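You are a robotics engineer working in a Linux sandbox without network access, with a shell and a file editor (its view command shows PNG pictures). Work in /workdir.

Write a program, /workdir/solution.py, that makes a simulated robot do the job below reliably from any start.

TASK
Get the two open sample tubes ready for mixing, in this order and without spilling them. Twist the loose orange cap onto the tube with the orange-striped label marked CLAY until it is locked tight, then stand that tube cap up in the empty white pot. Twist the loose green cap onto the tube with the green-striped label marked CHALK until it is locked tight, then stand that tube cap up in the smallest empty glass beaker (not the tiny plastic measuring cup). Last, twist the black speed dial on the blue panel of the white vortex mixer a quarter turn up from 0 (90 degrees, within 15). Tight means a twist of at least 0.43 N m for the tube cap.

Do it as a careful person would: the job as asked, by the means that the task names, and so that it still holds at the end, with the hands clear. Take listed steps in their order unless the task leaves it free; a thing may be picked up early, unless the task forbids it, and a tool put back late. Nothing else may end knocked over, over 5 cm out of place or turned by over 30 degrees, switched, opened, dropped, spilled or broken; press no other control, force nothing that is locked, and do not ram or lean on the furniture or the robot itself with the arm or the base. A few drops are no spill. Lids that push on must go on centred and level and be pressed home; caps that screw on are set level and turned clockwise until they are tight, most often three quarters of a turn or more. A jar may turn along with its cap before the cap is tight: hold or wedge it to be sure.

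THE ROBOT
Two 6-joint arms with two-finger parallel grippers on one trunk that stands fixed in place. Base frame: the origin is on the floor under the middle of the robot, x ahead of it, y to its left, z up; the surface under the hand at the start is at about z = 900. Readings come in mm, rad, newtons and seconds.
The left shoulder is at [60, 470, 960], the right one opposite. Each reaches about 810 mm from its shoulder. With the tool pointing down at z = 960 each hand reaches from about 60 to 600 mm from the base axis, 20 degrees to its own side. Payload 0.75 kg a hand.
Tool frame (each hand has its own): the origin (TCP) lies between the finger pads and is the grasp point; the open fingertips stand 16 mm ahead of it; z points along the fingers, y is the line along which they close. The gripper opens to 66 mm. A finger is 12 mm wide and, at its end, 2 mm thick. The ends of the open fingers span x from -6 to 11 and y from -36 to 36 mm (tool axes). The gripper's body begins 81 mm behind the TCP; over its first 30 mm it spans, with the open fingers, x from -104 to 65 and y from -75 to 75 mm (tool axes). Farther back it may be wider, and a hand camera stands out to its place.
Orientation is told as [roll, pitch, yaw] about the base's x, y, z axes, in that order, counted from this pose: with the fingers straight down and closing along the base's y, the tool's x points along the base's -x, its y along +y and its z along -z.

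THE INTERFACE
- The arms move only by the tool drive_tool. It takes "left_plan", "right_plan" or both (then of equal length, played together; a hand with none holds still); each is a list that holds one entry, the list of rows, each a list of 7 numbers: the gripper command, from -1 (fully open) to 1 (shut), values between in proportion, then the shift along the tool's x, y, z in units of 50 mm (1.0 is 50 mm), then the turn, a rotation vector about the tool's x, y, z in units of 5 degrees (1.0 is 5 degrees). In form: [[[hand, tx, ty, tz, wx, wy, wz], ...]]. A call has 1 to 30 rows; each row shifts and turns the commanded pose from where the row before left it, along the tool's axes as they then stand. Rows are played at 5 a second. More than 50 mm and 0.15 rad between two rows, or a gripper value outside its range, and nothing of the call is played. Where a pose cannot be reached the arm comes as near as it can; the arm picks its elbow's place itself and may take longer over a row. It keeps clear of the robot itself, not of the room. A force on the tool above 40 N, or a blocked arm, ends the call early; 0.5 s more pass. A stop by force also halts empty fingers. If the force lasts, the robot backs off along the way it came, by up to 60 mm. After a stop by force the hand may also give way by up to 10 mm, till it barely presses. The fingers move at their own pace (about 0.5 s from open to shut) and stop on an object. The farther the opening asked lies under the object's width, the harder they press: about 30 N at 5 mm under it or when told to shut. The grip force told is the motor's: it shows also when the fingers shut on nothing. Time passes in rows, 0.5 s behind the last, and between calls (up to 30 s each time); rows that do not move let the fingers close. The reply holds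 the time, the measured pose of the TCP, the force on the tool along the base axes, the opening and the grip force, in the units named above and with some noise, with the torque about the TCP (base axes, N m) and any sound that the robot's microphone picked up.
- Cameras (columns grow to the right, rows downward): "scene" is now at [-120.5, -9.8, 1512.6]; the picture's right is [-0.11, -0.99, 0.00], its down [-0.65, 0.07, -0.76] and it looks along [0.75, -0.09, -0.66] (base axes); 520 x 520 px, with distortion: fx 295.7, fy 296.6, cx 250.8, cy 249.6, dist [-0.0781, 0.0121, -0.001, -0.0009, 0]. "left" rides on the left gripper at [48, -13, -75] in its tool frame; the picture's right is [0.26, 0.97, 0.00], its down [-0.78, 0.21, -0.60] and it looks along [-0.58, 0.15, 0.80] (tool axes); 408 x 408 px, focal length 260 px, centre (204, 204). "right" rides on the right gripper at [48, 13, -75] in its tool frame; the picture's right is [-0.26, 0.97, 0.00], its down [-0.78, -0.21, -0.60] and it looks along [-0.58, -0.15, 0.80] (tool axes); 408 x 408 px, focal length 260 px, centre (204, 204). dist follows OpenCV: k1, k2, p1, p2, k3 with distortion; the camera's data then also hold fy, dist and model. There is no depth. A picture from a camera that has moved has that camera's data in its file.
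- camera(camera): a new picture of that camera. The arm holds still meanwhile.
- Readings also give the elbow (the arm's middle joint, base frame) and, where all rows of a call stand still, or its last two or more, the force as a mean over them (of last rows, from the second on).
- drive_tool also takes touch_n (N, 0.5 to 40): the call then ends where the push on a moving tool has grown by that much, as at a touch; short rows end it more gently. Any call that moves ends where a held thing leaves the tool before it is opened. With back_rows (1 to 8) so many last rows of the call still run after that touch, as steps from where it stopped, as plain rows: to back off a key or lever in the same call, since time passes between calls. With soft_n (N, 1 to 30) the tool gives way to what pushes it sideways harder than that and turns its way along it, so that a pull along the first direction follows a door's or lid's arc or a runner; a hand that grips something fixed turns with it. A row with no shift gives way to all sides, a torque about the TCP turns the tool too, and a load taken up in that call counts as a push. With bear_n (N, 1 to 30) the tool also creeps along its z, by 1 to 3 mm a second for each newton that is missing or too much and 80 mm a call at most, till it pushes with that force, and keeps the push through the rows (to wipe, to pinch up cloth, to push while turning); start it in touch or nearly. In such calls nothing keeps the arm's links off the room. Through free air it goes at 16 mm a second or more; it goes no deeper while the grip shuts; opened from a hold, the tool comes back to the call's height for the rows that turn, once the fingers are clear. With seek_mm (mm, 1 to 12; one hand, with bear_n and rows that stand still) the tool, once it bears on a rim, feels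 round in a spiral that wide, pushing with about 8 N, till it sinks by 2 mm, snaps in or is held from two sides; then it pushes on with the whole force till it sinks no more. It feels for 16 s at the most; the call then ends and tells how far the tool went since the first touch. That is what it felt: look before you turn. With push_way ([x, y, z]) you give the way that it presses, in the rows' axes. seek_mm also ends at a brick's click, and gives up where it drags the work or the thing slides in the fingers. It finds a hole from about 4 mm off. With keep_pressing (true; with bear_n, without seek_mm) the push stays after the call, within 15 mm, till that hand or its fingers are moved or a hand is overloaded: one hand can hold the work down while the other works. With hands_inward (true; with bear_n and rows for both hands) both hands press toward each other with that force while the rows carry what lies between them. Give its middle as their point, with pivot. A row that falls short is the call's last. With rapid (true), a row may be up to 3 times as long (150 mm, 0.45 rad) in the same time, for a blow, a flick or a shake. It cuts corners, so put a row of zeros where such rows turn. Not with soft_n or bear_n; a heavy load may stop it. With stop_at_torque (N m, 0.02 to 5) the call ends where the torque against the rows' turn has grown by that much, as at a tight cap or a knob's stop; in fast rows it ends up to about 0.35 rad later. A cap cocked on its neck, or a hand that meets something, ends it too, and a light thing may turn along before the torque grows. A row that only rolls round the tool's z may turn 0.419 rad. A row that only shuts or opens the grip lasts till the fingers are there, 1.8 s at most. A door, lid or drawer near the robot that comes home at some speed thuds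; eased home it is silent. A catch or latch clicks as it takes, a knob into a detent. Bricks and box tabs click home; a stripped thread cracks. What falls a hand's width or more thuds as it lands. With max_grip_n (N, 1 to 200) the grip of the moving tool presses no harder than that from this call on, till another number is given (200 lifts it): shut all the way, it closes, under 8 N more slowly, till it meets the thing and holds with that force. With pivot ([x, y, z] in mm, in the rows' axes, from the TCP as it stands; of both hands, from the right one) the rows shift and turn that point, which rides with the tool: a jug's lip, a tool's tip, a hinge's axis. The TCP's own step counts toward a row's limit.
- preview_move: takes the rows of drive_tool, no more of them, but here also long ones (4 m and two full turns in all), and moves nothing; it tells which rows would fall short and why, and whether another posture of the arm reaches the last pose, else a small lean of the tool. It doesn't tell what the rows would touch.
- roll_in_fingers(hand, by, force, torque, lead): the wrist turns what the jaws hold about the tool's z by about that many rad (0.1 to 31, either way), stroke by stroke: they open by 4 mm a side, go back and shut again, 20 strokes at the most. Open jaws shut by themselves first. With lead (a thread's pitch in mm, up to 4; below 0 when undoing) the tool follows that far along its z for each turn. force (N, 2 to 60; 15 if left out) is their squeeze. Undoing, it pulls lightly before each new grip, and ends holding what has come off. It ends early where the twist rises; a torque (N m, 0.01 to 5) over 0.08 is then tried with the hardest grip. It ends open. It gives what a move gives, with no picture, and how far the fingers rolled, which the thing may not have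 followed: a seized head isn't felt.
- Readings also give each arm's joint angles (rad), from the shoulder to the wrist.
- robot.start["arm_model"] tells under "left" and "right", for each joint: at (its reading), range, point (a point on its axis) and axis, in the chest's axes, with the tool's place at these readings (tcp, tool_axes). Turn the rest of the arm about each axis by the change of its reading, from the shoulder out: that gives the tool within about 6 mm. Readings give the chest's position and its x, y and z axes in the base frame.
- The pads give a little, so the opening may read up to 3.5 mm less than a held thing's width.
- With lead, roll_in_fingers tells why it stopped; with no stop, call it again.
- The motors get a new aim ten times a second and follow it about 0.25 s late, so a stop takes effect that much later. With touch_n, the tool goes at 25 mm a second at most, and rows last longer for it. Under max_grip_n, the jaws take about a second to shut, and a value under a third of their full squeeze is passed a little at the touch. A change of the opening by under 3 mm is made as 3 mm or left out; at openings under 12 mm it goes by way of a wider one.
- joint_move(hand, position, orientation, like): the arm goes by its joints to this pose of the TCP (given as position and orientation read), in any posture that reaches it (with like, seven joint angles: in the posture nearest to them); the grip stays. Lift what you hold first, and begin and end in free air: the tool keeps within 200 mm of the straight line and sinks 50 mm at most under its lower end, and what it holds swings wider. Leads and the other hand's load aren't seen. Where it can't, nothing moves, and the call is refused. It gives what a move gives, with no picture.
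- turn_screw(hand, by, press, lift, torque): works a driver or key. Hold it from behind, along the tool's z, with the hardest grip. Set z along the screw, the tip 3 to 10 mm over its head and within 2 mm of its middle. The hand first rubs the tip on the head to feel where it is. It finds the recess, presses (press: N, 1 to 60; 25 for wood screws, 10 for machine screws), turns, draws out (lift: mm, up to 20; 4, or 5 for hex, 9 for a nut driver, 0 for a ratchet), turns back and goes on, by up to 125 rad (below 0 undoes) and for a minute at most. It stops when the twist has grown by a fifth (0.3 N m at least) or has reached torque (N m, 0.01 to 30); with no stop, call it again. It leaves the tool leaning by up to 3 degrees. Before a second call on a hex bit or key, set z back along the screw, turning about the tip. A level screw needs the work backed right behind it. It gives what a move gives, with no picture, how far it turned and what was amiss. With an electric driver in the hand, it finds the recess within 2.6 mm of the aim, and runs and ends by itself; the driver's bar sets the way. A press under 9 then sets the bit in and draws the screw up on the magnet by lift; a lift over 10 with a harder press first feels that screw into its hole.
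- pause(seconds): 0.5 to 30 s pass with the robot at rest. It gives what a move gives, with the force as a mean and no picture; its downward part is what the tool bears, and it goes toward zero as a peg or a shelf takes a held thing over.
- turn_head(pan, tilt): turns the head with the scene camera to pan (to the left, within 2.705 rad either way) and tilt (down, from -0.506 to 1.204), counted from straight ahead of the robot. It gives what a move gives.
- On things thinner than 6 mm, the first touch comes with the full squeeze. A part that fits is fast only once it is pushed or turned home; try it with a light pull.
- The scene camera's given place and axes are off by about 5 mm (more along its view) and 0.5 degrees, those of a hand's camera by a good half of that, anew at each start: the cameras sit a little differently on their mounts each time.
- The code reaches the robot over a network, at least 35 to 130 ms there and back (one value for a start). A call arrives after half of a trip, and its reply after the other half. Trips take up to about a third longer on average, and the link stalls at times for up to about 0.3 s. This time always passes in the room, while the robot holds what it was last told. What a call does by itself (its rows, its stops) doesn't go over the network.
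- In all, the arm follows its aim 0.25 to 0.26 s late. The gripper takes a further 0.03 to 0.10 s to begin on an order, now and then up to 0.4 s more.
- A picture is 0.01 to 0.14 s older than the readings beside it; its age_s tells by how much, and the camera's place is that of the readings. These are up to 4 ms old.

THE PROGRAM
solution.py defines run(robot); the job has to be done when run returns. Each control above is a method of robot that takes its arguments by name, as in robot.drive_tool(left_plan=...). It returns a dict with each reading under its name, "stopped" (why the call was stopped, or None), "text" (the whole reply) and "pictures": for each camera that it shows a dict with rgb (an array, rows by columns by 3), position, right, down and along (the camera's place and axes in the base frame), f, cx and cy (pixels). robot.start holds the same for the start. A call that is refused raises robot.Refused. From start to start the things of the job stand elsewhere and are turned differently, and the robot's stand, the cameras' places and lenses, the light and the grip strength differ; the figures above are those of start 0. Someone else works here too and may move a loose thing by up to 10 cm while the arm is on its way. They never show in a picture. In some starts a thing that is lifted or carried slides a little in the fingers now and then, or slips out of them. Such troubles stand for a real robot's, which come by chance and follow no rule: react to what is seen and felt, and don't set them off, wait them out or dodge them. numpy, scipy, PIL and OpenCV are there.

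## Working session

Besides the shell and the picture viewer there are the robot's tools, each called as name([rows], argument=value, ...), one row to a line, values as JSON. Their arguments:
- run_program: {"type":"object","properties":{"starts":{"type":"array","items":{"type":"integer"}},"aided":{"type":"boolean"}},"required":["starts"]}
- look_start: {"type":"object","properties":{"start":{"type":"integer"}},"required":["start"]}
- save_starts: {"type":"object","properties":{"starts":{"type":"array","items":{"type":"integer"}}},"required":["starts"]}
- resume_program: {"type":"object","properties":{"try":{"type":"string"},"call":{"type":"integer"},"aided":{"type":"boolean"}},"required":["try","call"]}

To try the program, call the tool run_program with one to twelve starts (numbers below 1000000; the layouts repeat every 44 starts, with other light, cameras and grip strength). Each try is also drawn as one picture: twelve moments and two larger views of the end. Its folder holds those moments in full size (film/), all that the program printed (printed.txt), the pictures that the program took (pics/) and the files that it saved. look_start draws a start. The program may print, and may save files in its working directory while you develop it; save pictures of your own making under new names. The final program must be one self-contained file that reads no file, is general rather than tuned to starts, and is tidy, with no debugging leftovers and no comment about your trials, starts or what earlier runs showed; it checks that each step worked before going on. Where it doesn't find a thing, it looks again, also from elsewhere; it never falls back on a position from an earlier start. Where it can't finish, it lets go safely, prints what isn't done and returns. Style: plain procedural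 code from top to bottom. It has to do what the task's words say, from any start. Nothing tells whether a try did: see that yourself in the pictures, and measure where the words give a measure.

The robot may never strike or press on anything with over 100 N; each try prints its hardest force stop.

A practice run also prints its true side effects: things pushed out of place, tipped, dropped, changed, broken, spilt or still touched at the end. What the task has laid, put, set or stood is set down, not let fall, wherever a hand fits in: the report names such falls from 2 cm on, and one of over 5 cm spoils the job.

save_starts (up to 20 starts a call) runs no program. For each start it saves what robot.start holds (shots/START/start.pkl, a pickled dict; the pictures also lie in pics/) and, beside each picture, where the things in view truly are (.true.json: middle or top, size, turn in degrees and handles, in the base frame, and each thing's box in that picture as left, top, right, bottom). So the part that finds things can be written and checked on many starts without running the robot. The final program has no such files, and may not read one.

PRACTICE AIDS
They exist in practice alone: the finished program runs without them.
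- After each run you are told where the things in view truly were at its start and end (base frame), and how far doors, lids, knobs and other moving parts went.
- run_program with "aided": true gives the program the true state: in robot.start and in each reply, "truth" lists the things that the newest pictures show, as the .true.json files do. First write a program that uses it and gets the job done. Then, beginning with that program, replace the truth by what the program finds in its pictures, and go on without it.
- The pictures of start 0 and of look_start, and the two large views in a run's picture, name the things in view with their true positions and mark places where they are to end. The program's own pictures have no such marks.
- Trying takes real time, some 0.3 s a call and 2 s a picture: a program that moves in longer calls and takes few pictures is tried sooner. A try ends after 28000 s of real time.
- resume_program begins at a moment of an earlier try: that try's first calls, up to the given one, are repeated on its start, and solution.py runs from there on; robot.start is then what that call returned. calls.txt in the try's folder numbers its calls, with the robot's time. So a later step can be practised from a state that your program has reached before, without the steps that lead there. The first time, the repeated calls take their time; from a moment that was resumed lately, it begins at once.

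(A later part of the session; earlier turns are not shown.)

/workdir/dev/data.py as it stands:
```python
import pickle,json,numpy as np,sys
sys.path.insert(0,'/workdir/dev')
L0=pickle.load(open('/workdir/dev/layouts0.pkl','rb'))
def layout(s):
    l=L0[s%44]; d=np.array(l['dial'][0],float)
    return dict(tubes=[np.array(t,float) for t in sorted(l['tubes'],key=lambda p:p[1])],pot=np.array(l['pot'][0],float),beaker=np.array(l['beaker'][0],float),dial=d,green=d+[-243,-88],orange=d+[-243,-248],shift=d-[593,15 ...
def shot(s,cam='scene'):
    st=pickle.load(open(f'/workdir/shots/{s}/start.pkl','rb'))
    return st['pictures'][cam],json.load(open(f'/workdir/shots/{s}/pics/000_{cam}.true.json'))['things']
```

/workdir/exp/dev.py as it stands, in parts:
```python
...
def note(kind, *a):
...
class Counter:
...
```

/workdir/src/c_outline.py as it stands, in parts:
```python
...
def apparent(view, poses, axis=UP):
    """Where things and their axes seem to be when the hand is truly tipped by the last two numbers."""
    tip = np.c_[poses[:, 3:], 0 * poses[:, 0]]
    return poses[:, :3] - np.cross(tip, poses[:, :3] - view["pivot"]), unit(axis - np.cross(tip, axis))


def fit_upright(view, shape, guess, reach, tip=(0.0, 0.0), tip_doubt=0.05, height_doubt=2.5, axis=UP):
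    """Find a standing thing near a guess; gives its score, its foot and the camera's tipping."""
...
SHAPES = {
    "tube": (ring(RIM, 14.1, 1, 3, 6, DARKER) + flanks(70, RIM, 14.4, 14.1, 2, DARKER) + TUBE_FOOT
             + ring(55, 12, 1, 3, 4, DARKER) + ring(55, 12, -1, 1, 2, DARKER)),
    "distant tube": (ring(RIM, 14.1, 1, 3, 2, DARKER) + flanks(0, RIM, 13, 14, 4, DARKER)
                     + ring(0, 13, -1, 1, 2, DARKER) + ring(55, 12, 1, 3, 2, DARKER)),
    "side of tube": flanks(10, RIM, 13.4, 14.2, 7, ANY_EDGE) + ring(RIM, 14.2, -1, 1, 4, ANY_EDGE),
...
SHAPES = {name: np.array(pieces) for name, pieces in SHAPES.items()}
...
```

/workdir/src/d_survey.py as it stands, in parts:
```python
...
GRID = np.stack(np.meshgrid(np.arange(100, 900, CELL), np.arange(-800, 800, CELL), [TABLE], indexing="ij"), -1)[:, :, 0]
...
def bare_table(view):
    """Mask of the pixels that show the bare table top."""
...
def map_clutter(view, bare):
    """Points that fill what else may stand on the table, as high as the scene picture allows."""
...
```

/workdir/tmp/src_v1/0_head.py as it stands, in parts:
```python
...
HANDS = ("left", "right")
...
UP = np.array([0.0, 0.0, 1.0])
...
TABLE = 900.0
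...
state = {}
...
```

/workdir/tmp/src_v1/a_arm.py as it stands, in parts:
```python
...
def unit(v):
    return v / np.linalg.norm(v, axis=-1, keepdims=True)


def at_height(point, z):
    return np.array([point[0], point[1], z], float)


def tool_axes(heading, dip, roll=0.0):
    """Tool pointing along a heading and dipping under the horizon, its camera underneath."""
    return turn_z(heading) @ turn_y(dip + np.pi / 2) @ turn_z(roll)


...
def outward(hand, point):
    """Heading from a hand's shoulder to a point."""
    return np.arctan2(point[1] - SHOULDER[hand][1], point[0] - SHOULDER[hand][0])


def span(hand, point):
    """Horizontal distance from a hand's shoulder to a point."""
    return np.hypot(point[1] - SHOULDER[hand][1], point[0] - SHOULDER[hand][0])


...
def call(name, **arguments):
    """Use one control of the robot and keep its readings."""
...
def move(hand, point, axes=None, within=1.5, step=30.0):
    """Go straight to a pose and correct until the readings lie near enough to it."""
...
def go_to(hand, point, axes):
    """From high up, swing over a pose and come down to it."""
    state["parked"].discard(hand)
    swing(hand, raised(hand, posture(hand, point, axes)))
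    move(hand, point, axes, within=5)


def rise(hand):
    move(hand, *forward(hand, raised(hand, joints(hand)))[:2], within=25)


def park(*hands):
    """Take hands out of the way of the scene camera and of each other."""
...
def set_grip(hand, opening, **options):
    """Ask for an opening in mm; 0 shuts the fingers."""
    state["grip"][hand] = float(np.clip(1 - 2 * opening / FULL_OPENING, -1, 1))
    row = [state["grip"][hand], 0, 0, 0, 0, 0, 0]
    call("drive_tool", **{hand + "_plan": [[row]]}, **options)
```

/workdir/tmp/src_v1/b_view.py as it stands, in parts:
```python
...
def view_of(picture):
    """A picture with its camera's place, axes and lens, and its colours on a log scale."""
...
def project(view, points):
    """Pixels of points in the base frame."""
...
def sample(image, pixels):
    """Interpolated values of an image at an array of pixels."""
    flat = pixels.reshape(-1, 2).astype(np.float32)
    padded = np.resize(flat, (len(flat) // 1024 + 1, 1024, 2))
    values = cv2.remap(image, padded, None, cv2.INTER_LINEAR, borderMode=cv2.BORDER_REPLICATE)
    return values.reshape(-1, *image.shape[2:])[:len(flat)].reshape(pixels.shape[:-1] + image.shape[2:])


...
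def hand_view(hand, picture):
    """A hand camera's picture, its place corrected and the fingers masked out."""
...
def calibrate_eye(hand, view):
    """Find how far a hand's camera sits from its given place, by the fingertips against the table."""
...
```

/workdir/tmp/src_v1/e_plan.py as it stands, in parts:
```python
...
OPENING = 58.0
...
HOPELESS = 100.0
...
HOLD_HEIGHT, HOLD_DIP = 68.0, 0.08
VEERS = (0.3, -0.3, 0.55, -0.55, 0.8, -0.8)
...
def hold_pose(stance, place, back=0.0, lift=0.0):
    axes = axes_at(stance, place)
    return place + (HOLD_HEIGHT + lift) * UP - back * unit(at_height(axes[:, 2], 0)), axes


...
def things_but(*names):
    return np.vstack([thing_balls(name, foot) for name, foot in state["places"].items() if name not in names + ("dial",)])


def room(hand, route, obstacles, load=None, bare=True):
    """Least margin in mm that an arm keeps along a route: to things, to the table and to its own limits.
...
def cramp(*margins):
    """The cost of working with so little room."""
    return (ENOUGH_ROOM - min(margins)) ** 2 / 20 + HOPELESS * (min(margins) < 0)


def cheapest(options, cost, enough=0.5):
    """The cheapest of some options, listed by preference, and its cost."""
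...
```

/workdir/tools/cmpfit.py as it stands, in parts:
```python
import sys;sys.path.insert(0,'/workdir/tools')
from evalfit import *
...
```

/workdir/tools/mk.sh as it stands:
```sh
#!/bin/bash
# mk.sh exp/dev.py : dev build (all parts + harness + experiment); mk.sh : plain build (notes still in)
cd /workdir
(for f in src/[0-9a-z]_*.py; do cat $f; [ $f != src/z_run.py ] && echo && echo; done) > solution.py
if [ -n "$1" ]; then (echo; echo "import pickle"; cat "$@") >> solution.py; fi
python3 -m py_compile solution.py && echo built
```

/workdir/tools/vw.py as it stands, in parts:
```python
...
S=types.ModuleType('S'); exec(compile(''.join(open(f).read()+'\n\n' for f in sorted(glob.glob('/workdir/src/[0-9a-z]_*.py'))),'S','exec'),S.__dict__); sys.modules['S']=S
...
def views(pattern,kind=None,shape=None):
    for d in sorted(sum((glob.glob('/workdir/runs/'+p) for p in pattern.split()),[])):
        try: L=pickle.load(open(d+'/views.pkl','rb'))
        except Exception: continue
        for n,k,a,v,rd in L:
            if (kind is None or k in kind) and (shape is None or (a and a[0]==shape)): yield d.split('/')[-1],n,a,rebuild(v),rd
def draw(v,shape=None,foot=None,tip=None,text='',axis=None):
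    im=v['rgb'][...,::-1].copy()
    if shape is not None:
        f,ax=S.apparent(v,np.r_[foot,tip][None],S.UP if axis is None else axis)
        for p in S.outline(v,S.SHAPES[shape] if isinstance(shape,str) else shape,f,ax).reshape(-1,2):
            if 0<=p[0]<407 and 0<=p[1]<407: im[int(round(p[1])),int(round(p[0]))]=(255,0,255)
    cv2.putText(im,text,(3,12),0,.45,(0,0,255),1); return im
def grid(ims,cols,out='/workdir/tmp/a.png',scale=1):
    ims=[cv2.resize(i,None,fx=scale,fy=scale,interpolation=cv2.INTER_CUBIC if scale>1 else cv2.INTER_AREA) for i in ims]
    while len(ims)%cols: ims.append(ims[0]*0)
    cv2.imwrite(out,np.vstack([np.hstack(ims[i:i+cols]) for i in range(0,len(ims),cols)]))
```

```bash
cd /workdir; python3 - <<'E'
import sys; sys.path.insert(0,'dev')
from data import layout
T={s:{k:([list(map(float,t)) for t in v] if k=='tubes' else list(map(float,v))) for k,v in layout(s).items()} for s in range(44)}
open('exp/lay.py','w').write('LAY=%r\n'%T)
E
cat > exp/e6.py <<'E'
def pic(h, tag, name):
    r = call('camera', camera=h); p = r['pictures'][h]
    if h not in state['calibrated'] and calibrate_eye(h, hand_view(h, p)): state['calibrated'].add(h)
    tr = [t for t in r.get('truth', []) if isinstance(t, dict) and t.get('name') == 'sample tube'] if isinstance(r.get('truth'), list) else r.get('truth')
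    note('data', tag, hand_view(h, p), name, h, [tr])
def _run(robot):
    L = LAY[int(os.getcwd().split('start')[-1]) % 44]
    state.update(robot=robot, reading=robot.start, places={}, looks={}, capped=set(), done=set(), parked=set(), calibrated=set(),
                 grip=dict.fromkeys(HANDS, -1.0), way={hand: np.zeros(6) for hand in HANDS}, eye={hand: np.zeros(3) for hand in HANDS})
    call("turn_head", pan=0, tilt=0.75)
    for hand in HANDS: set_grip(hand, OPENING)
    park(*HANDS)
    scene = view_of(call("camera", camera="scene")["pictures"]["scene"]); bare = bare_table(scene)
    state["edge"] = GRID[np.argmax(sample(bare, project(scene, GRID[:, 100:220])).mean(1) > 0.5), 0, 0]
    for n, p in (('CLAY tube', L['tubes'][0]), ('CHALK tube', L['tubes'][1]), ('pot', L['pot']), ('beaker', L['beaker']), ('orange cap', L['orange']), ('green cap', L['green'])):
        state['places'][n] = np.r_[p, TABLE]
    state["clutter"] = cKDTree(map_clutter(scene, bare))
    for h in HANDS:
        for name in ('CLAY tube', 'CHALK tube'):
            P = state['places'][name]; sp = span(h, P); side = 1 if h == 'left' else -1
            try:
                if sp < 560:
                    A = tool_axes(outward(h, P), np.pi / 2)
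                    go_to(h, at_height(P, 1135) + np.clip(sp - 200, 40, 140) * A[:, 0], A); pic(h, 'down', name)
                    move(h, at_height(P, 1080) + 90 * A[:, 0], A, within=4); pic(h, 'low', name); rise(h)
                if 470 < sp < 800:
                    A = tool_axes(outward(h, P) + 0.3 * side, 0.6, np.pi)
                    go_to(h, at_height(P, 1110) - 130 * unit(at_height(A[:, 2], 0)), A); pic(h, 'slant', name); rise(h)
                if 480 < sp < 790:
                    others = things_but(name)
                    st, c = cheapest([(h, v, HOLD_DIP, 0.0) for v in (0.0,) + VEERS], lambda s: cramp(room(h, [hold_pose(s, P, 75, 12), hold_pose(s, P, 30)], others)))
                    print(h, name, round(sp), st[1], round(c, 1))
                    if c < HOPELESS:
                        F = P + 3 * UP
                        go_to(h, *hold_pose((h, st[1], 0.8, 0.0), F, 100, 60)); pic(h, 'A', name)
                        move(h, *hold_pose((h, st[1], 0.35, 0.0), F, 80, 25), within=4); pic(h, 'B', name)
                        p, A = hold_pose(st, F, 70, 12)
                        move(h, p + 14 * A[:, 1], A, within=3); pic(h, 'C', name)
                        move(h, p - 14 * A[:, 1], A, within=3); pic(h, 'D', name)
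                        move(h, *hold_pose(st, F, 45, 4), within=3); pic(h, 'E', name)
                        move(h, p, A, within=8); rise(h)
            except Trouble as e:
                print(h, name, e); rise(h)
        park(h)
E
tools/mk.sh exp/dev.py exp/lay.py exp/e6.py
```

```text
built
```

run_program(starts=[1001,1004,1002,1010,1013,1017,1020,1025], aided=true)

```text
start 1001: the program ran to its end; ended at 83 s after 46 calls; force stops 0; side effects: none; picture: runs/030_start1001/film.png
truly, at the start (base frame, mm): sample tube middle [422.0, -234.0, 955.0], turned 41.0 degrees; rod pot middle [520.0, -37.0, 945.0], turned -82.0 degrees; sample tube middle [381.0, 120.0, 955.0], turned -101.0 degrees; small beaker middle [673.0, 68.0, 936.0], turned -12.0 degrees; vortex speed dial middle [593.0, 158.0, 953.0], turned to 0.0 degrees (shut 0.0, open 180.0); tube cap middle [341.0, -490.0, 993.0], turned -110.0 degrees; sample tube middle [341.0, -490.0, 948.0], turned -110.0 degrees; glass beaker middle [408.0, -437.0, 945.0], turned -115.0 degrees; rubber stopper middle [403.0, -453.0, 922.0], turned -90.0 degrees; tube cap middle [350.0, 70.0, 906.0], turned -90.0 degrees; steel nut middle [369.0, -590.0, 902.0], turned -75.0 degrees; rate key middle [514.0, -507.0, 945.0], slid to -0.0 (shut 0.0, open 2.0); volume key middle [514.0, -531.0, 945.0], slid to -0.0 (shut 0.0, open 2.0); stop key middle [514.0, -555.0, 945.0], slid to -0.0 (shut 0.0, open 2.0); run key middle [514.0, -579.0, 945.0], slid to -0.0 (shut 0.0, open 2.0); syringe tip cap middle [390.0, -672.0, 908.0], turned -90.0 degrees
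truly, at the end (base frame, mm): sample tube middle [422.0, -234.0, 955.0], turned 41.0 degrees; rod pot middle [520.0, -37.0, 945.0], turned -82.0 degrees; sample tube middle [381.0, 120.0, 955.0], turned -101.0 degrees; small beaker middle [673.0, 68.0, 936.0], turned -12.0 degrees; vortex speed dial middle [593.0, 158.0, 953.0], turned to 0.0 degrees (shut 0.0, open 180.0); tube cap middle [341.0, -490.0, 993.0], turned -110.0 degrees; sample tube middle [341.0, -490.0, 948.0], turned -110.0 degrees; glass beaker middle [408.0, -437.0, 945.0], turned -115.0 degrees; rubber stopper middle [403.0, -453.0, 922.0], turned -90.0 degrees; rate key middle [514.0, -507.0, 945.0], slid to -0.0 (shut 0.0, open 2.0); steel nut middle [369.0, -590.0, 902.0], turned -75.0 degrees; volume key middle [514.0, -531.0, 945.0], slid to -0.0 (shut 0.0, open 2.0); stir dial middle [559.0, 370.0, 951.0], turned to 0.0 degrees (shut 0.0, open 180.0); heat dial middle [559.0, 470.0, 951.0], turned to 0.0 degrees (shut 0.0, open 180.0); stop key middle [514.0, -555.0, 945.0], slid to -0.0 (shut 0.0, open 2.0); run key middle [514.0, -579.0, 945.0], slid to -0.0 (shut 0.0, open 2.0)
truly, parts that move: vortex speed dial turns from 0 (shut) to 180 (open) degrees: 0 at the start, 0 to 0 on the way, 0 at the end; rate key slides from 0 (shut) to 2 (open) mm: -0 at the start, -0 to -0 on the way, -0 at the end; volume key slides from 0 (shut) to 2 (open) mm: -0 at the start, -0 to -0 on the way, -0 at the end; stop key slides from 0 (shut) to 2 (open) mm: -0 at the start, -0 to -0 on the way, -0 at the end; run key slides from 0 (shut) to 2 (open) mm: -0 at the start, -0 to -0 on the way, -0 at the end; stir dial turns from 0 (shut) to 180 (open) degrees: 0 at the start, 0 to 0 on the way,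 0 at the end; heat dial turns from 0 (shut) to 180 (open) degrees: 0 at the start, 0 to 0 on the way, 0 at the end; vortex cup slides from 0 (shut) to 4 (open) mm: -0 at the start, -0 to -0 on the way, -0 at the end
right CHALK tube 672 0.0 0.0

start 1004: the program ran to its end; ended at 68 s after 41 calls; force stops 0; side effects: none; picture: runs/030_start1004/film.png
truly, at the start (base frame, mm): sample tube middle [383.0, -246.0, 955.0], turned 52.0 degrees; rod pot middle [579.0, -197.0, 945.0], turned 79.0 degrees; sample tube middle [470.0, 232.0, 955.0], turned -127.0 degrees; small beaker middle [596.0, 50.0, 936.0], turned 125.0 degrees; vortex speed dial middle [593.0, 158.0, 953.0], turned to 0.0 degrees (shut 0.0, open 180.0); tube cap middle [350.0, -90.0, 906.0], turned -90.0 degrees; tube cap middle [350.0, 70.0, 906.0], turned -90.0 degrees; tube cap middle [341.0, -490.0, 993.0], turned -110.0 degrees; measuring cup middle [542.0, -295.0, 919.0], turned -90.0 degrees; glass beaker middle [408.0, -437.0, 945.0], turned -115.0 degrees; sample tube middle [341.0, -490.0, 948.0], turned -110.0 degrees; stir dial middle [559.0, 370.0, 951.0], turned to 0.0 degrees (shut 0.0, open 180.0); vortex cup middle [673.0, 180.0, 994.0], slid to -0.0 (shut 0.0, open 4.0)
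truly, at the end (base frame, mm): sample tube middle [383.0, -246.0, 955.0], turned 52.0 degrees; rod pot middle [579.0, -197.0, 945.0], turned 79.0 degrees; sample tube middle [470.0, 232.0, 955.0], turned -127.0 degrees; small beaker middle [596.0, 50.0, 936.0], turned 125.0 degrees; vortex speed dial middle [593.0, 158.0, 953.0], turned to 0.0 degrees (shut 0.0, open 180.0); tube cap middle [341.0, -490.0, 993.0], turned -110.0 degrees; sample tube middle [341.0, -490.0, 948.0], turned -110.0 degrees; glass beaker middle [408.0, -437.0, 945.0], turned -115.0 degrees; rubber stopper middle [403.0, -454.0, 922.0], turned -90.0 degrees; steel nut middle [369.0, -590.0, 902.0], turned -75.0 degrees; stir dial middle [559.0, 370.0, 951.0], turned to 0.0 degrees (shut 0.0, open 180.0); heat dial middle [559.0, 470.0, 951.0], turned to 0.0 degrees (shut 0.0, open 180.0); measuring cup middle [542.0, -295.0, 919.0], turned -90.0 degrees; tube cap middle [350.0, -90.0, 906.0], turned -90.0 degrees; beaker with blue crystals middle [580.0, 585.0, 947.0], turned -90.0 degrees; tube cap middle [350.0, 70.0, 906.0], turned -90.0 degrees
truly, parts that move: vortex speed dial turns from 0 (shut) to 180 (open) degrees: 0 at the start, 0 to 0 on the way, 0 at the end; stir dial turns from 0 (shut) to 180 (open) degrees: 0 at the start, 0 to 0 on the way, 0 at the end; vortex cup slides from 0 (shut) to 4 (open) mm: -0 at the start, -0 to -0 on the way, -0 at the end; heat dial turns from 0 (shut) to 180 (open) degrees: 0 at the start, 0 to 0 on the way, 0 at the end; volume key slides from 0 (shut) to 2 (open) mm: -0 at the start, -0 to -0 on the way, -0 at the end; stop key slides from 0 (shut) to 2 (open) mm: -0 at the start, -0 to -0 on the way, -0 at the end; run key slides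 from 0 (shut) to 2 (open) mm: -0 at the start, -0 to -0 on the way, -0 at the end; rate key slides from 0 (shut) to 2 (open) mm: -0 at the start, -0 to -0 on the way, -0 at the end
left CLAY tube 785 0.3 0.1

start 1002: the program ran to its end; ended at 102 s after 67 calls; force stops 0; side effects: none; picture: runs/030_start1002/film.png
truly, at the start (base frame, mm): sample tube middle [344.0, -165.0, 955.0], turned -5.0 degrees; rod pot middle [643.0, -142.0, 945.0], turned -149.0 degrees; sample tube middle [447.0, 51.0, 955.0], turned 110.0 degrees; small beaker middle [595.0, -13.0, 936.0], turned 98.0 degrees; vortex speed dial middle [593.0, 158.0, 953.0], turned to 0.0 degrees (shut 0.0, open 180.0); tube cap middle [350.0, -90.0, 906.0], turned -90.0 degrees; tube cap middle [350.0, 70.0, 906.0], turned -90.0 degrees; measuring cup middle [542.0, -295.0, 919.0], turned -90.0 degrees; tube cap middle [341.0, -490.0, 993.0], turned -110.0 degrees; glass beaker middle [408.0, -437.0, 945.0], turned -115.0 degrees; stir dial middle [559.0, 370.0, 951.0], turned to 0.0 degrees (shut 0.0, open 180.0)
truly, at the end (base frame, mm): sample tube middle [344.0, -165.0, 955.0], turned -5.0 degrees; rod pot middle [643.0, -142.0, 945.0], turned -149.0 degrees; sample tube middle [447.0, 51.0, 955.0], turned 110.0 degrees; small beaker middle [595.0, -13.0, 936.0], turned 98.0 degrees; vortex speed dial middle [593.0, 158.0, 953.0], turned to 0.0 degrees (shut 0.0, open 180.0); tube cap middle [341.0, -490.0, 993.0], turned -110.0 degrees; sample tube middle [341.0, -490.0, 948.0], turned -110.0 degrees; glass beaker middle [408.0, -437.0, 945.0], turned -115.0 degrees; rubber stopper middle [403.0, -454.0, 922.0], turned -90.0 degrees; rate key middle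 [514.0, -507.0, 945.0], slid to -0.0 (shut 0.0, open 2.0); steel nut middle [369.0, -590.0, 902.0], turned -75.0 degrees; volume key middle [514.0, -531.0, 945.0], slid to -0.0 (shut 0.0, open 2.0); stir dial middle [559.0, 370.0, 951.0], turned to 0.0 degrees (shut 0.0, open 180.0); stop key middle [514.0, -555.0, 945.0], slid to -0.0 (shut 0.0, open 2.0); heat dial middle [559.0, 470.0, 951.0], turned to 0.0 degrees (shut 0.0, open 180.0); run key middle [514.0, -579.0, 945.0], slid to -0.0 (shut 0.0, open 2.0)
truly, parts that move: vortex speed dial turns from 0 (shut) to 180 (open) degrees: 0 at the start, 0 to 0 on the way, 0 at the end; stir dial turns from 0 (shut) to 180 (open) degrees: 0 at the start, 0 to 0 on the way, 0 at the end; heat dial turns from 0 (shut) to 180 (open) degrees: 0 at the start, 0 to 0 on the way, 0 at the end; rate key slides from 0 (shut) to 2 (open) mm: -0 at the start, -0 to -0 on the way, -0 at the end; volume key slides from 0 (shut) to 2 (open) mm: -0 at the start, -0 to -0 on the way, -0 at the end; stop key slides from 0 (shut) to 2 (open) mm: -0 at the start, -0 to -0 on the way, -0 at the end; run key slides from 0 (shut) to 2 (open) mm: -0 at the start, -0 to -0 on the way, -0 at the end; vortex cup slides from 0 (shut) to 4 (open) mm: -0 at the start, -0 to -0 on the way, -0 at the end
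left CLAY tube 696 0.0 0.0
left CHALK tube 570 0.0 0.0
right CHALK tube 649 -0.3 0.3

start 1010: the program ran to its end; ended at 84 s after 56 calls; force stops 0; side effects: none; picture: runs/030_start1010/film.png
truly, at the start (base frame, mm): sample tube middle [367.0, -187.0, 955.0], turned -148.0 degrees; rod pot middle [591.0, -64.0, 945.0], turned 154.0 degrees; sample tube middle [405.0, 175.0, 955.0], turned -32.0 degrees; small beaker middle [564.0, 92.0, 936.0], turned 9.0 degrees; vortex speed dial middle [593.0, 208.0, 953.0], turned to 0.0 degrees (shut 0.0, open 180.0); tube cap middle [350.0, 120.0, 906.0], turned -90.0 degrees; tube cap middle [350.0, -40.0, 906.0], turned -90.0 degrees; tube cap middle [341.0, -440.0, 993.0], turned -110.0 degrees; glass beaker middle [408.0, -387.0, 945.0], turned -115.0 degrees; measuring cup middle [542.0, -245.0, 919.0], turned -90.0 degrees; sample tube middle [341.0, -440.0, 948.0], turned -110.0 degrees
truly, at the end (base frame, mm): sample tube middle [367.0, -187.0, 955.0], turned -148.0 degrees; rod pot middle [591.0, -64.0, 945.0], turned 154.0 degrees; sample tube middle [405.0, 175.0, 955.0], turned -32.0 degrees; small beaker middle [564.0, 92.0, 936.0], turned 9.0 degrees; vortex speed dial middle [593.0, 208.0, 953.0], turned to 0.0 degrees (shut 0.0, open 180.0); tube cap middle [341.0, -440.0, 993.0], turned -110.0 degrees; sample tube middle [341.0, -440.0, 948.0], turned -110.0 degrees; glass beaker middle [408.0, -387.0, 945.0], turned -115.0 degrees; rubber stopper middle [403.0, -404.0, 922.0], turned -90.0 degrees; steel nut middle [369.0, -540.0, 902.0], turned -75.0 degrees; rate key middle [514.0, -457.0, 945.0], slid to -0.0 (shut 0.0, open 2.0); volume key middle [514.0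, -481.0, 945.0], slid to -0.0 (shut 0.0, open 2.0); stop key middle [514.0, -505.0, 945.0], slid to -0.0 (shut 0.0, open 2.0); run key middle [514.0, -529.0, 945.0], slid to -0.0 (shut 0.0, open 2.0); stir dial middle [559.0, 420.0, 951.0], turned to 0.0 degrees (shut 0.0, open 180.0); syringe tip cap middle [390.0, -622.0, 908.0], turned -90.0 degrees
truly, parts that move: vortex speed dial turns from 0 (shut) to 180 (open) degrees: 0 at the start, 0 to 0 on the way, 0 at the end; stir dial turns from 0 (shut) to 180 (open) degrees: 0 at the start, 0 to 0 on the way, 0 at the end; heat dial turns from 0 (shut) to 180 (open) degrees: 0 at the start, 0 to 0 on the way, 0 at the end; rate key slides from 0 (shut) to 2 (open) mm: -0 at the start, -0 to -0 on the way, -0 at the end; volume key slides from 0 (shut) to 2 (open) mm: -0 at the start, -0 to -0 on the way, -0 at the end; stop key slides from 0 (shut) to 2 (open) mm: -0 at the start, -0 to -0 on the way, -0 at the end; run key slides from 0 (shut) to 2 (open) mm: -0 at the start, -0 to -0 on the way, -0 at the end; vortex cup slides from 0 (shut) to 4 (open) mm: -0 at the start, -0 to -0 on the way, -0 at the end
left CLAY tube 725 0.3 0.1
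right CHALK tube 731 0.3 0.7

start 1013: the program ran to its end; ended at 84 s after 55 calls; force stops 0; side effects: none; picture: runs/030_start1013/film.png
truly, at the start (base frame, mm): sample tube middle [402.0, -116.0, 955.0], turned -111.0 degrees; rod pot middle [569.0, -108.0, 945.0], turned 144.0 degrees; sample tube middle [430.0, 287.0, 955.0], turned 125.0 degrees; small beaker middle [622.0, 103.0, 936.0], turned -149.0 degrees; vortex speed dial middle [593.0, 208.0, 953.0], turned to 0.0 degrees (shut 0.0, open 180.0); tube cap middle [341.0, -440.0, 993.0], turned -110.0 degrees; sample tube middle [341.0, -440.0, 948.0], turned -110.0 degrees; glass beaker middle [408.0, -387.0, 945.0], turned -115.0 degrees; rubber stopper middle [403.0, -403.0, 922.0], turned -90.0 degrees; steel nut middle [369.0, -540.0, 902.0], turned -75.0 degrees; tube cap middle [350.0, 120.0, 906.0], turned -90.0 degrees; volume key middle [514.0, -481.0, 945.0], slid to -0.0 (shut 0.0, open 2.0); rate key middle [514.0, -457.0, 945.0], slid to -0.0 (shut 0.0, open 2.0); stop key middle [514.0, -505.0, 945.0], slid to -0.0 (shut 0.0, open 2.0); syringe tip cap middle [390.0, -622.0, 908.0], turned -90.0 degrees; run key middle [514.0, -529.0, 945.0], slid to -0.0 (shut 0.0, open 2.0)
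truly, at the end (base frame, mm): sample tube middle [402.0, -116.0, 955.0], turned -111.0 degrees; rod pot middle [569.0, -108.0, 945.0], turned 144.0 degrees; sample tube middle [430.0, 287.0, 955.0], turned 125.0 degrees; small beaker middle [622.0, 103.0, 936.0], turned -149.0 degrees; vortex speed dial middle [593.0, 208.0, 953.0], turned to 0.0 degrees (shut 0.0, open 180.0); tube cap middle [341.0, -440.0, 993.0], turned -110.0 degrees; sample tube middle [341.0, -440.0, 948.0], turned -110.0 degrees; glass beaker middle [408.0, -387.0, 945.0], turned -115.0 degrees; rubber stopper middle [403.0, -403.0, 922.0], turned -90.0 degrees; steel nut middle [369.0, -540.0, 902.0], turned -75.0 degrees; rate key middle [514.0, -457.0, 945.0], slid to -0.0 (shut 0.0, open 2.0); volume key middle [514.0, -481.0, 945.0], slid to -0.0 (shut 0.0, open 2.0); stop key middle [514.0, -505.0, 945.0], slid to -0.0 (shut 0.0, open 2.0); stir dial middle [559.0, 420.0, 951.0], turned to 0.0 degrees (shut 0.0, open 180.0); syringe tip cap middle [390.0, -622.0, 908.0], turned -90.0 degrees; heat dial middle [559.0, 520.0, 951.0], turned to 0.0 degrees (shut 0.0, open 180.0)
truly, parts that move: vortex speed dial turns from 0 (shut) to 180 (open) degrees: 0 at the start, 0 to 0 on the way, 0 at the end; volume key slides from 0 (shut) to 2 (open) mm: -0 at the start, -0 to -0 on the way, -0 at the end; rate key slides from 0 (shut) to 2 (open) mm: -0 at the start, -0 to -0 on the way, -0 at the end; stop key slides from 0 (shut) to 2 (open) mm: -0 at the start, -0 to -0 on the way, -0 at the end; run key slides from 0 (shut) to 2 (open) mm: -0 at the start, -0 to -0 on the way, -0 at the end; stir dial turns from 0 (shut) to 180 (open) degrees: 0 at the start, 0 to 0 on the way, 0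 at the end; heat dial turns from 0 (shut) to 180 (open) degrees: 0 at the start, 0 to 0 on the way, 0 at the end; vortex cup slides from 0 (shut) to 4 (open) mm: -0 at the start, -0 to -0 on the way, -0 at the end
left CLAY tube 678 0.55 0.8
right CLAY tube 492 0.0 0.0

start 1017: the program ran to its end; ended at 137 s after 87 calls; force stops 0; side effects: none; picture: runs/030_start1017/film.png
truly, at the start (base frame, mm): sample tube middle [423.0, -36.0, 955.0], turned 33.0 degrees; rod pot middle [606.0, -153.0, 945.0], turned -174.0 degrees; sample tube middle [434.0, 65.0, 955.0], turned 123.0 degrees; small beaker middle [599.0, 59.0, 936.0], turned 136.0 degrees; vortex speed dial middle [593.0, 158.0, 953.0], turned to 0.0 degrees (shut 0.0, open 180.0); tube cap middle [341.0, -490.0, 993.0], turned -110.0 degrees; sample tube middle [341.0, -490.0, 948.0], turned -110.0 degrees; glass beaker middle [408.0, -437.0, 945.0], turned -115.0 degrees; rubber stopper middle [403.0, -453.0, 922.0], turned -90.0 degrees; steel nut middle [369.0, -590.0, 902.0], turned -75.0 degrees; tube cap middle [350.0, 70.0, 906.0], turned -90.0 degrees; rate key middle [514.0, -507.0, 945.0], slid to -0.0 (shut 0.0, open 2.0); volume key middle [514.0, -531.0, 945.0], slid to -0.0 (shut 0.0, open 2.0); stop key middle [514.0, -555.0, 945.0], slid to -0.0 (shut 0.0, open 2.0); run key middle [514.0, -579.0, 945.0], slid to -0.0 (shut 0.0, open 2.0); syringe tip cap middle [390.0, -672.0, 908.0], turned -90.0 degrees
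truly, at the end (base frame, mm): sample tube middle [423.0, -36.0, 955.0], turned 33.0 degrees; rod pot middle [606.0, -153.0, 945.0], turned -174.0 degrees; sample tube middle [434.0, 65.0, 955.0], turned 123.0 degrees; small beaker middle [599.0, 59.0, 936.0], turned 136.0 degrees; vortex speed dial middle [593.0, 158.0, 953.0], turned to 0.0 degrees (shut 0.0, open 180.0); tube cap middle [341.0, -490.0, 993.0], turned -110.0 degrees; sample tube middle [341.0, -490.0, 948.0], turned -110.0 degrees; glass beaker middle [408.0, -437.0, 945.0], turned -115.0 degrees; rubber stopper middle [403.0, -453.0, 922.0], turned -90.0 degrees; rate key middle [514.0, -507.0, 945.0], slid to -0.0 (shut 0.0, open 2.0); steel nut middle [369.0, -590.0, 902.0], turned -75.0 degrees; volume key middle [514.0, -531.0, 945.0], slid to -0.0 (shut 0.0, open 2.0); stop key middle [514.0, -555.0, 945.0], slid to -0.0 (shut 0.0, open 2.0); stir dial middle [559.0, 370.0, 951.0], turned to 0.0 degrees (shut 0.0, open 180.0); heat dial middle [559.0, 470.0, 951.0], turned to 0.0 degrees (shut 0.0, open 180.0); run key middle [514.0, -579.0, 945.0], slid to -0.0 (shut 0.0, open 2.0)
truly, parts that move: vortex speed dial turns from 0 (shut) to 180 (open) degrees: 0 at the start, 0 to 0 on the way, 0 at the end; rate key slides from 0 (shut) to 2 (open) mm: -0 at the start, -0 to -0 on the way, -0 at the end; volume key slides from 0 (shut) to 2 (open) mm: -0 at the start, -0 to -0 on the way, -0 at the end; stop key slides from 0 (shut) to 2 (open) mm: -0 at the start, -0 to -0 on the way, -0 at the end; run key slides from 0 (shut) to 2 (open) mm: -0 at the start, -0 to -0 on the way, -0 at the end; stir dial turns from 0 (shut) to 180 (open) degrees: 0 at the start, 0 to 0 on the way, 0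 at the end; heat dial turns from 0 (shut) to 180 (open) degrees: 0 at the start, 0 to 0 on the way, 0 at the end; vortex cup slides from 0 (shut) to 4 (open) mm: -0 at the start, -0 to -0 on the way, -0 at the end
left CLAY tube 623 0.55 0.3
left CHALK tube 551 0.0 0.0
right CLAY tube 566 0.3 0.1
right CHALK tube 653 -0.55 0.6

start 1020: the program ran to its end; ended at 147 s after 93 calls; force stops 0; side effects: none; picture: runs/030_start1020/film.png
truly, at the start (base frame, mm): sample tube middle [476.0, -193.0, 955.0], turned -100.0 degrees; rod pot middle [592.0, -172.0, 945.0], turned -104.0 degrees; sample tube middle [509.0, 168.0, 955.0], turned 1.0 degrees; small beaker middle [539.0, 21.0, 936.0], turned -58.0 degrees; vortex speed dial middle [593.0, 158.0, 953.0], turned to 0.0 degrees (shut 0.0, open 180.0); tube cap middle [341.0, -490.0, 993.0], turned -110.0 degrees; sample tube middle [341.0, -490.0, 948.0], turned -110.0 degrees; glass beaker middle [408.0, -437.0, 945.0], turned -115.0 degrees; rubber stopper middle [403.0, -453.0, 922.0], turned -90.0 degrees; tube cap middle [350.0, 70.0, 906.0], turned -90.0 degrees; steel nut middle [369.0, -590.0, 902.0], turned -75.0 degrees; rate key middle [514.0, -507.0, 945.0], slid to -0.0 (shut 0.0, open 2.0); volume key middle [514.0, -531.0, 945.0], slid to -0.0 (shut 0.0, open 2.0); stop key middle [514.0, -555.0, 945.0], slid to -0.0 (shut 0.0, open 2.0); run key middle [514.0, -579.0, 945.0], slid to -0.0 (shut 0.0, open 2.0); syringe tip cap middle [390.0, -672.0, 908.0], turned -90.0 degrees
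truly, at the end (base frame, mm): sample tube middle [476.0, -193.0, 955.0], turned -100.0 degrees; rod pot middle [592.0, -172.0, 945.0], turned -104.0 degrees; sample tube middle [509.0, 168.0, 955.0], turned 1.0 degrees; small beaker middle [540.0, 21.0, 936.0], turned -58.0 degrees; vortex speed dial middle [593.0, 158.0, 953.0], turned to 0.0 degrees (shut 0.0, open 180.0); tube cap middle [341.0, -490.0, 993.0], turned -110.0 degrees; sample tube middle [341.0, -490.0, 948.0], turned -110.0 degrees; glass beaker middle [408.0, -437.0, 945.0], turned -115.0 degrees; rubber stopper middle [403.0, -453.0, 922.0], turned -90.0 degrees; steel nut middle [369.0, -590.0, 902.0], turned -75.0 degrees; volume key middle [514.0, -531.0, 945.0], slid to -0.0 (shut 0.0, open 2.0); stir dial middle [559.0, 370.0, 951.0], turned to 0.0 degrees (shut 0.0, open 180.0); stop key middle [514.0, -555.0, 945.0], slid to -0.0 (shut 0.0, open 2.0); heat dial middle [559.0, 470.0, 951.0], turned to 0.0 degrees (shut 0.0, open 180.0); run key middle [514.0, -579.0, 945.0], slid to -0.0 (shut 0.0, open 2.0); measuring cup middle [542.0, -295.0, 919.0], turned -90.0 degrees
truly, parts that move: vortex speed dial turns from 0 (shut) to 180 (open) degrees: 0 at the start, 0 to 0 on the way, 0 at the end; rate key slides from 0 (shut) to 2 (open) mm: -0 at the start, -0 to -0 on the way, -0 at the end; volume key slides from 0 (shut) to 2 (open) mm: -0 at the start, -0 to -0 on the way, -0 at the end; stop key slides from 0 (shut) to 2 (open) mm: -0 at the start, -0 to -0 on the way, -0 at the end; run key slides from 0 (shut) to 2 (open) mm: -0 at the start, -0 to -0 on the way, -0 at the end; stir dial turns from 0 (shut) to 180 (open) degrees: 0 at the start, 0 to 0 on the way, 0 at the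 end; heat dial turns from 0 (shut) to 180 (open) degrees: 0 at the start, 0 to 0 on the way, 0 at the end; dial turns from 0 (shut) to 355 (open) degrees: 0 at the start, 0 to 0 on the way, 0 at the end
left CLAY tube 783 -0.3 0.3
left CHALK tube 541 0.0 0.0
right CLAY tube 500 0.0 0.0
right CHALK tube 780 0.0 8.0

start 1025: the program ran to its end; ended at 112 s after 75 calls; force stops 0; side effects: none; picture: runs/030_start1025/film.png
truly, at the start (base frame, mm): sample tube middle [430.0, -158.0, 955.0], turned 168.0 degrees; rod pot middle [654.0, -76.0, 945.0], turned -165.0 degrees; sample tube middle [420.0, 232.0, 955.0], turned -149.0 degrees; small beaker middle [533.0, 130.0, 936.0], turned 162.0 degrees; vortex speed dial middle [593.0, 208.0, 953.0], turned to 0.0 degrees (shut 0.0, open 180.0); tube cap middle [341.0, -440.0, 993.0], turned -110.0 degrees; sample tube middle [341.0, -440.0, 948.0], turned -110.0 degrees; glass beaker middle [408.0, -387.0, 945.0], turned -115.0 degrees; rubber stopper middle [403.0, -403.0, 922.0], turned -90.0 degrees; steel nut middle [369.0, -540.0, 902.0], turned -75.0 degrees; tube cap middle [350.0, 120.0, 906.0], turned -90.0 degrees; volume key middle [514.0, -481.0, 945.0], slid to -0.0 (shut 0.0, open 2.0); rate key middle [514.0, -457.0, 945.0], slid to -0.0 (shut 0.0, open 2.0); stop key middle [514.0, -505.0, 945.0], slid to -0.0 (shut 0.0, open 2.0); run key middle [514.0, -529.0, 945.0], slid to -0.0 (shut 0.0, open 2.0); syringe tip cap middle [390.0, -622.0, 908.0], turned -90.0 degrees
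truly, at the end (base frame, mm): sample tube middle [430.0, -158.0, 955.0], turned 168.0 degrees; rod pot middle [654.0, -76.0, 945.0], turned -165.0 degrees; sample tube middle [420.0, 232.0, 955.0], turned -149.0 degrees; small beaker middle [533.0, 130.0, 936.0], turned 162.0 degrees; vortex speed dial middle [593.0, 208.0, 953.0], turned to 0.0 degrees (shut 0.0, open 180.0); tube cap middle [341.0, -440.0, 993.0], turned -110.0 degrees; sample tube middle [341.0, -440.0, 948.0], turned -110.0 degrees; glass beaker middle [408.0, -387.0, 945.0], turned -115.0 degrees; rubber stopper middle [403.0, -403.0, 922.0], turned -90.0 degrees; steel nut middle [369.0, -540.0, 902.0], turned -75.0 degrees; rate key middle [514.0, -457.0, 945.0], slid to -0.0 (shut 0.0, open 2.0); volume key middle [514.0, -481.0, 945.0], slid to -0.0 (shut 0.0, open 2.0); stop key middle [514.0, -505.0, 945.0], slid to -0.0 (shut 0.0, open 2.0); run key middle [514.0, -529.0, 945.0], slid to -0.0 (shut 0.0, open 2.0); stir dial middle [559.0, 420.0, 951.0], turned to 0.0 degrees (shut 0.0, open 180.0); syringe tip cap middle [390.0, -622.0, 908.0], turned -90.0 degrees
truly, parts that move: vortex speed dial turns from 0 (shut) to 180 (open) degrees: 0 at the start, 0 to 0 on the way, 0 at the end; volume key slides from 0 (shut) to 2 (open) mm: -0 at the start, -0 to -0 on the way, -0 at the end; rate key slides from 0 (shut) to 2 (open) mm: -0 at the start, -0 to -0 on the way, -0 at the end; stop key slides from 0 (shut) to 2 (open) mm: -0 at the start, -0 to -0 on the way, -0 at the end; run key slides from 0 (shut) to 2 (open) mm: -0 at the start, -0 to -0 on the way, -0 at the end; stir dial turns from 0 (shut) to 180 (open) degrees: 0 at the start, 0 to 0 on the way, 0 at the end;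 vortex cup slides from 0 (shut) to 4 (open) mm: -0 at the start, -0 to -0 on the way, -0 at the end; heat dial turns from 0 (shut) to 180 (open) degrees: 0 at the start, 0 to 0 on the way, 0 at the end
left CLAY tube 729 0.55 0.3
right CLAY tube 484 0.0 0.0
right CHALK tube 789 0.3 9.3
```

```bash
cd /workdir; cat > tmp/v6.py <<'E'
import sys; sys.path.insert(0,'tools')
from vw import *
from collections import Counter
D=list(views('030*',('data',)))
print(Counter(a[0] for d,n,a,v,rd in D))
print(D[0][2])
ims=[]
for d,n,a,v,rd in D:
    if a[0] in 'ABCE' and d[-4:] in ('1001','1004','1002','1013'): ims.append(draw(v,text='%s %d %s %s'%(d[-4:],n,a[0],a[1])))
grid(ims[:20],4,scale=0.8)
E
python3 tmp/v6.py | cut -c1-900
```

```text
Counter({'slant': 23, 'A': 20, 'B': 20, 'C': 20, 'D': 20, 'E': 20, 'down': 14, 'low': 14})
['slant', 'CLAY tube', 'left', [[{'name': 'sample tube', 'centre': [422.0, -234.0, 955.0], 'size': [30.0, 28.0, 110.0], 'yaw': 41.0, 'tilt': 0, 'foot_top_z': [900.0, 1010.0]}, {'name': 'sample tube', 'centre': [381.0, 120.0, 955.0], 'size': [30.0, 28.0, 110.0], 'yaw': -101.0, 'tilt': 0, 'foot_top_z': [900.0, 1010.0]}, {'name': 'sample tube', 'centre': [341.0, -490.0, 948.0], 'size': [30.0, 28.0, 96.0], 'yaw': -110.0, 'tilt': 0, 'foot_top_z': [900.0, 996.0]}]]]
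```

View /workdir/tmp/a.png

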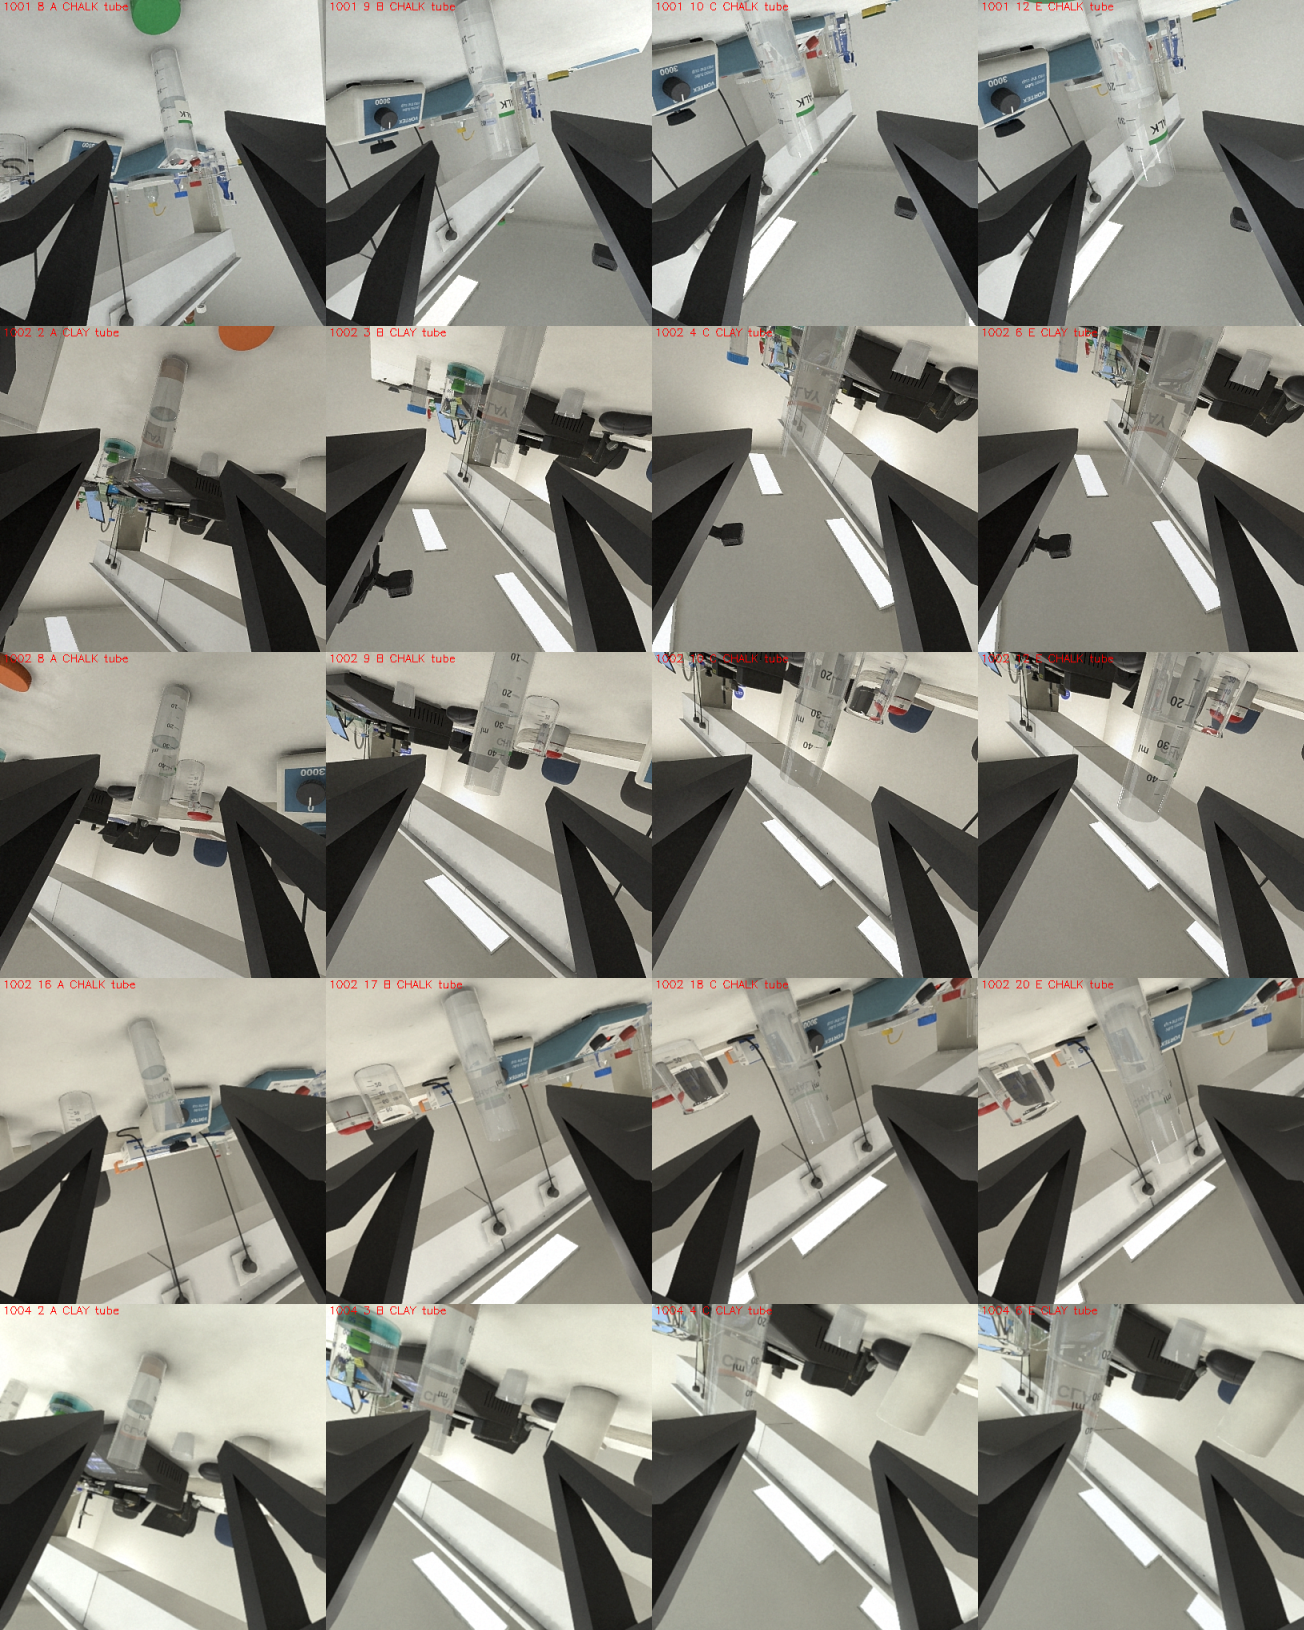

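```bash
cd /workdir; cat > tools/fit30.py <<'E'
import sys; sys.path.insert(0,'/workdir/tools')
from vw import *
from data import layout
from multiprocessing import Pool
D=list(views('030*',('data',)))
def truth(d,a): return np.r_[layout(int(d.split('start')[1]))['tubes'][int('CHALK' in a[1])],903.]
def crop(v,f,tip,shape,text,w=150,h=200):
    im=draw(v,shape,f,tip); c=S.project(v,S.apparent(v,np.r_[f,tip][None])[0][0]+[0,0,62]).astype(int)
    im=cv2.copyMakeBorder(im,300,300,300,300,0)[c[1]+300-h//2:c[1]+300+h//2,c[0]+300-w//2:c[0]+300+w//2].copy()
    cv2.putText(im,text,(2,10),0,.36,(0,0,255),1); return im
E
cat > tmp/v7.py <<'E'
import sys; sys.path.insert(0,'tools')
from fit30 import *
def job(i):
    d,n,a,v,rd=D[i]; return S.fit_upright(v,S.SHAPES['tube'],truth(d,a),40,tip_doubt=.06,height_doubt=6)
idx=[i for i,x in enumerate(D) if x[2][0]=='A']
R=Pool(2).map(job,idx); ims=[]
for i,(sc,f,tip) in zip(idx,R):
    d,n,a,v,rd=D[i]; print(d[-4:],n,a[2][0],'%.2f'%sc,f-truth(d,a),np.degrees(tip))
    ims.append(crop(v,f,tip,'tube','%s %d %.2f'%(d[-4:],n,sc),110,190))
grid(ims,10,scale=1.5)
E
python3 tmp/v7.py
```

```text
1001 8 r 0.38 [19.4 36.1 -3.8] [0.9 0.7]
1002 2 l 0.38 [-6.9 28.2  9.5] [-2.5 -4.2]
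1002 8 l 0.36 [-6.7 11.3 -0.9] [-0.1  1.9]
1002 16 r 0.39 [-7.7 -6.1 -3.1] [2.6 2.7]
1004 2 l 0.37 [-9.6 -9.   4.5] [1.9 1. ]
1010 2 l 0.41 [-2.4 16.   6.8] [ 3.7 -1. ]
1010 12 r 0.32 [ 5.1 -7.1  5.7] [-1.3 -1.6]
1013 2 l 0.42 [-0.6 -0.9  3.1] [0.2 0.6]
1013 12 r 0.37 [ -5.1 -11.1   2.8] [-1.3  0.5]
1017 2 l 0.43 [-0.  11.7  1. ] [ 1.3 -1.4]
1017 10 l 0.36 [-8.7 14.9 -2.3] [-0.4  0.3]
1017 16 r 0.39 [ 8. 24. -1.] [0.6 1.9]
1017 22 r 0.39 [37.2 11.6 -4. ] [-0.3  0.4]
1020 2 l 0.43 [-2.6  1.8  0.1] [-1.6  1.9]
1020 10 l 0.34 [36.4  8.  -6.1] [-1.7 -6.3]
1020 18 r 0.39 [-0.5 -5.9 -2.4] [ 2.2 -1.5]
1020 24 r 0.32 [ 11.  -32.4   1.1] [-0.9 -0.8]
1025 2 l 0.42 [35.  12.4  4.7] [1.3 1.6]
1025 12 r 0.47 [-0.2 -4.9  1.9] [-3.1 -3.2]
1025 18 r 0.54 [ 1.8  6.  -9.6] [-4.9 -1.8]
```

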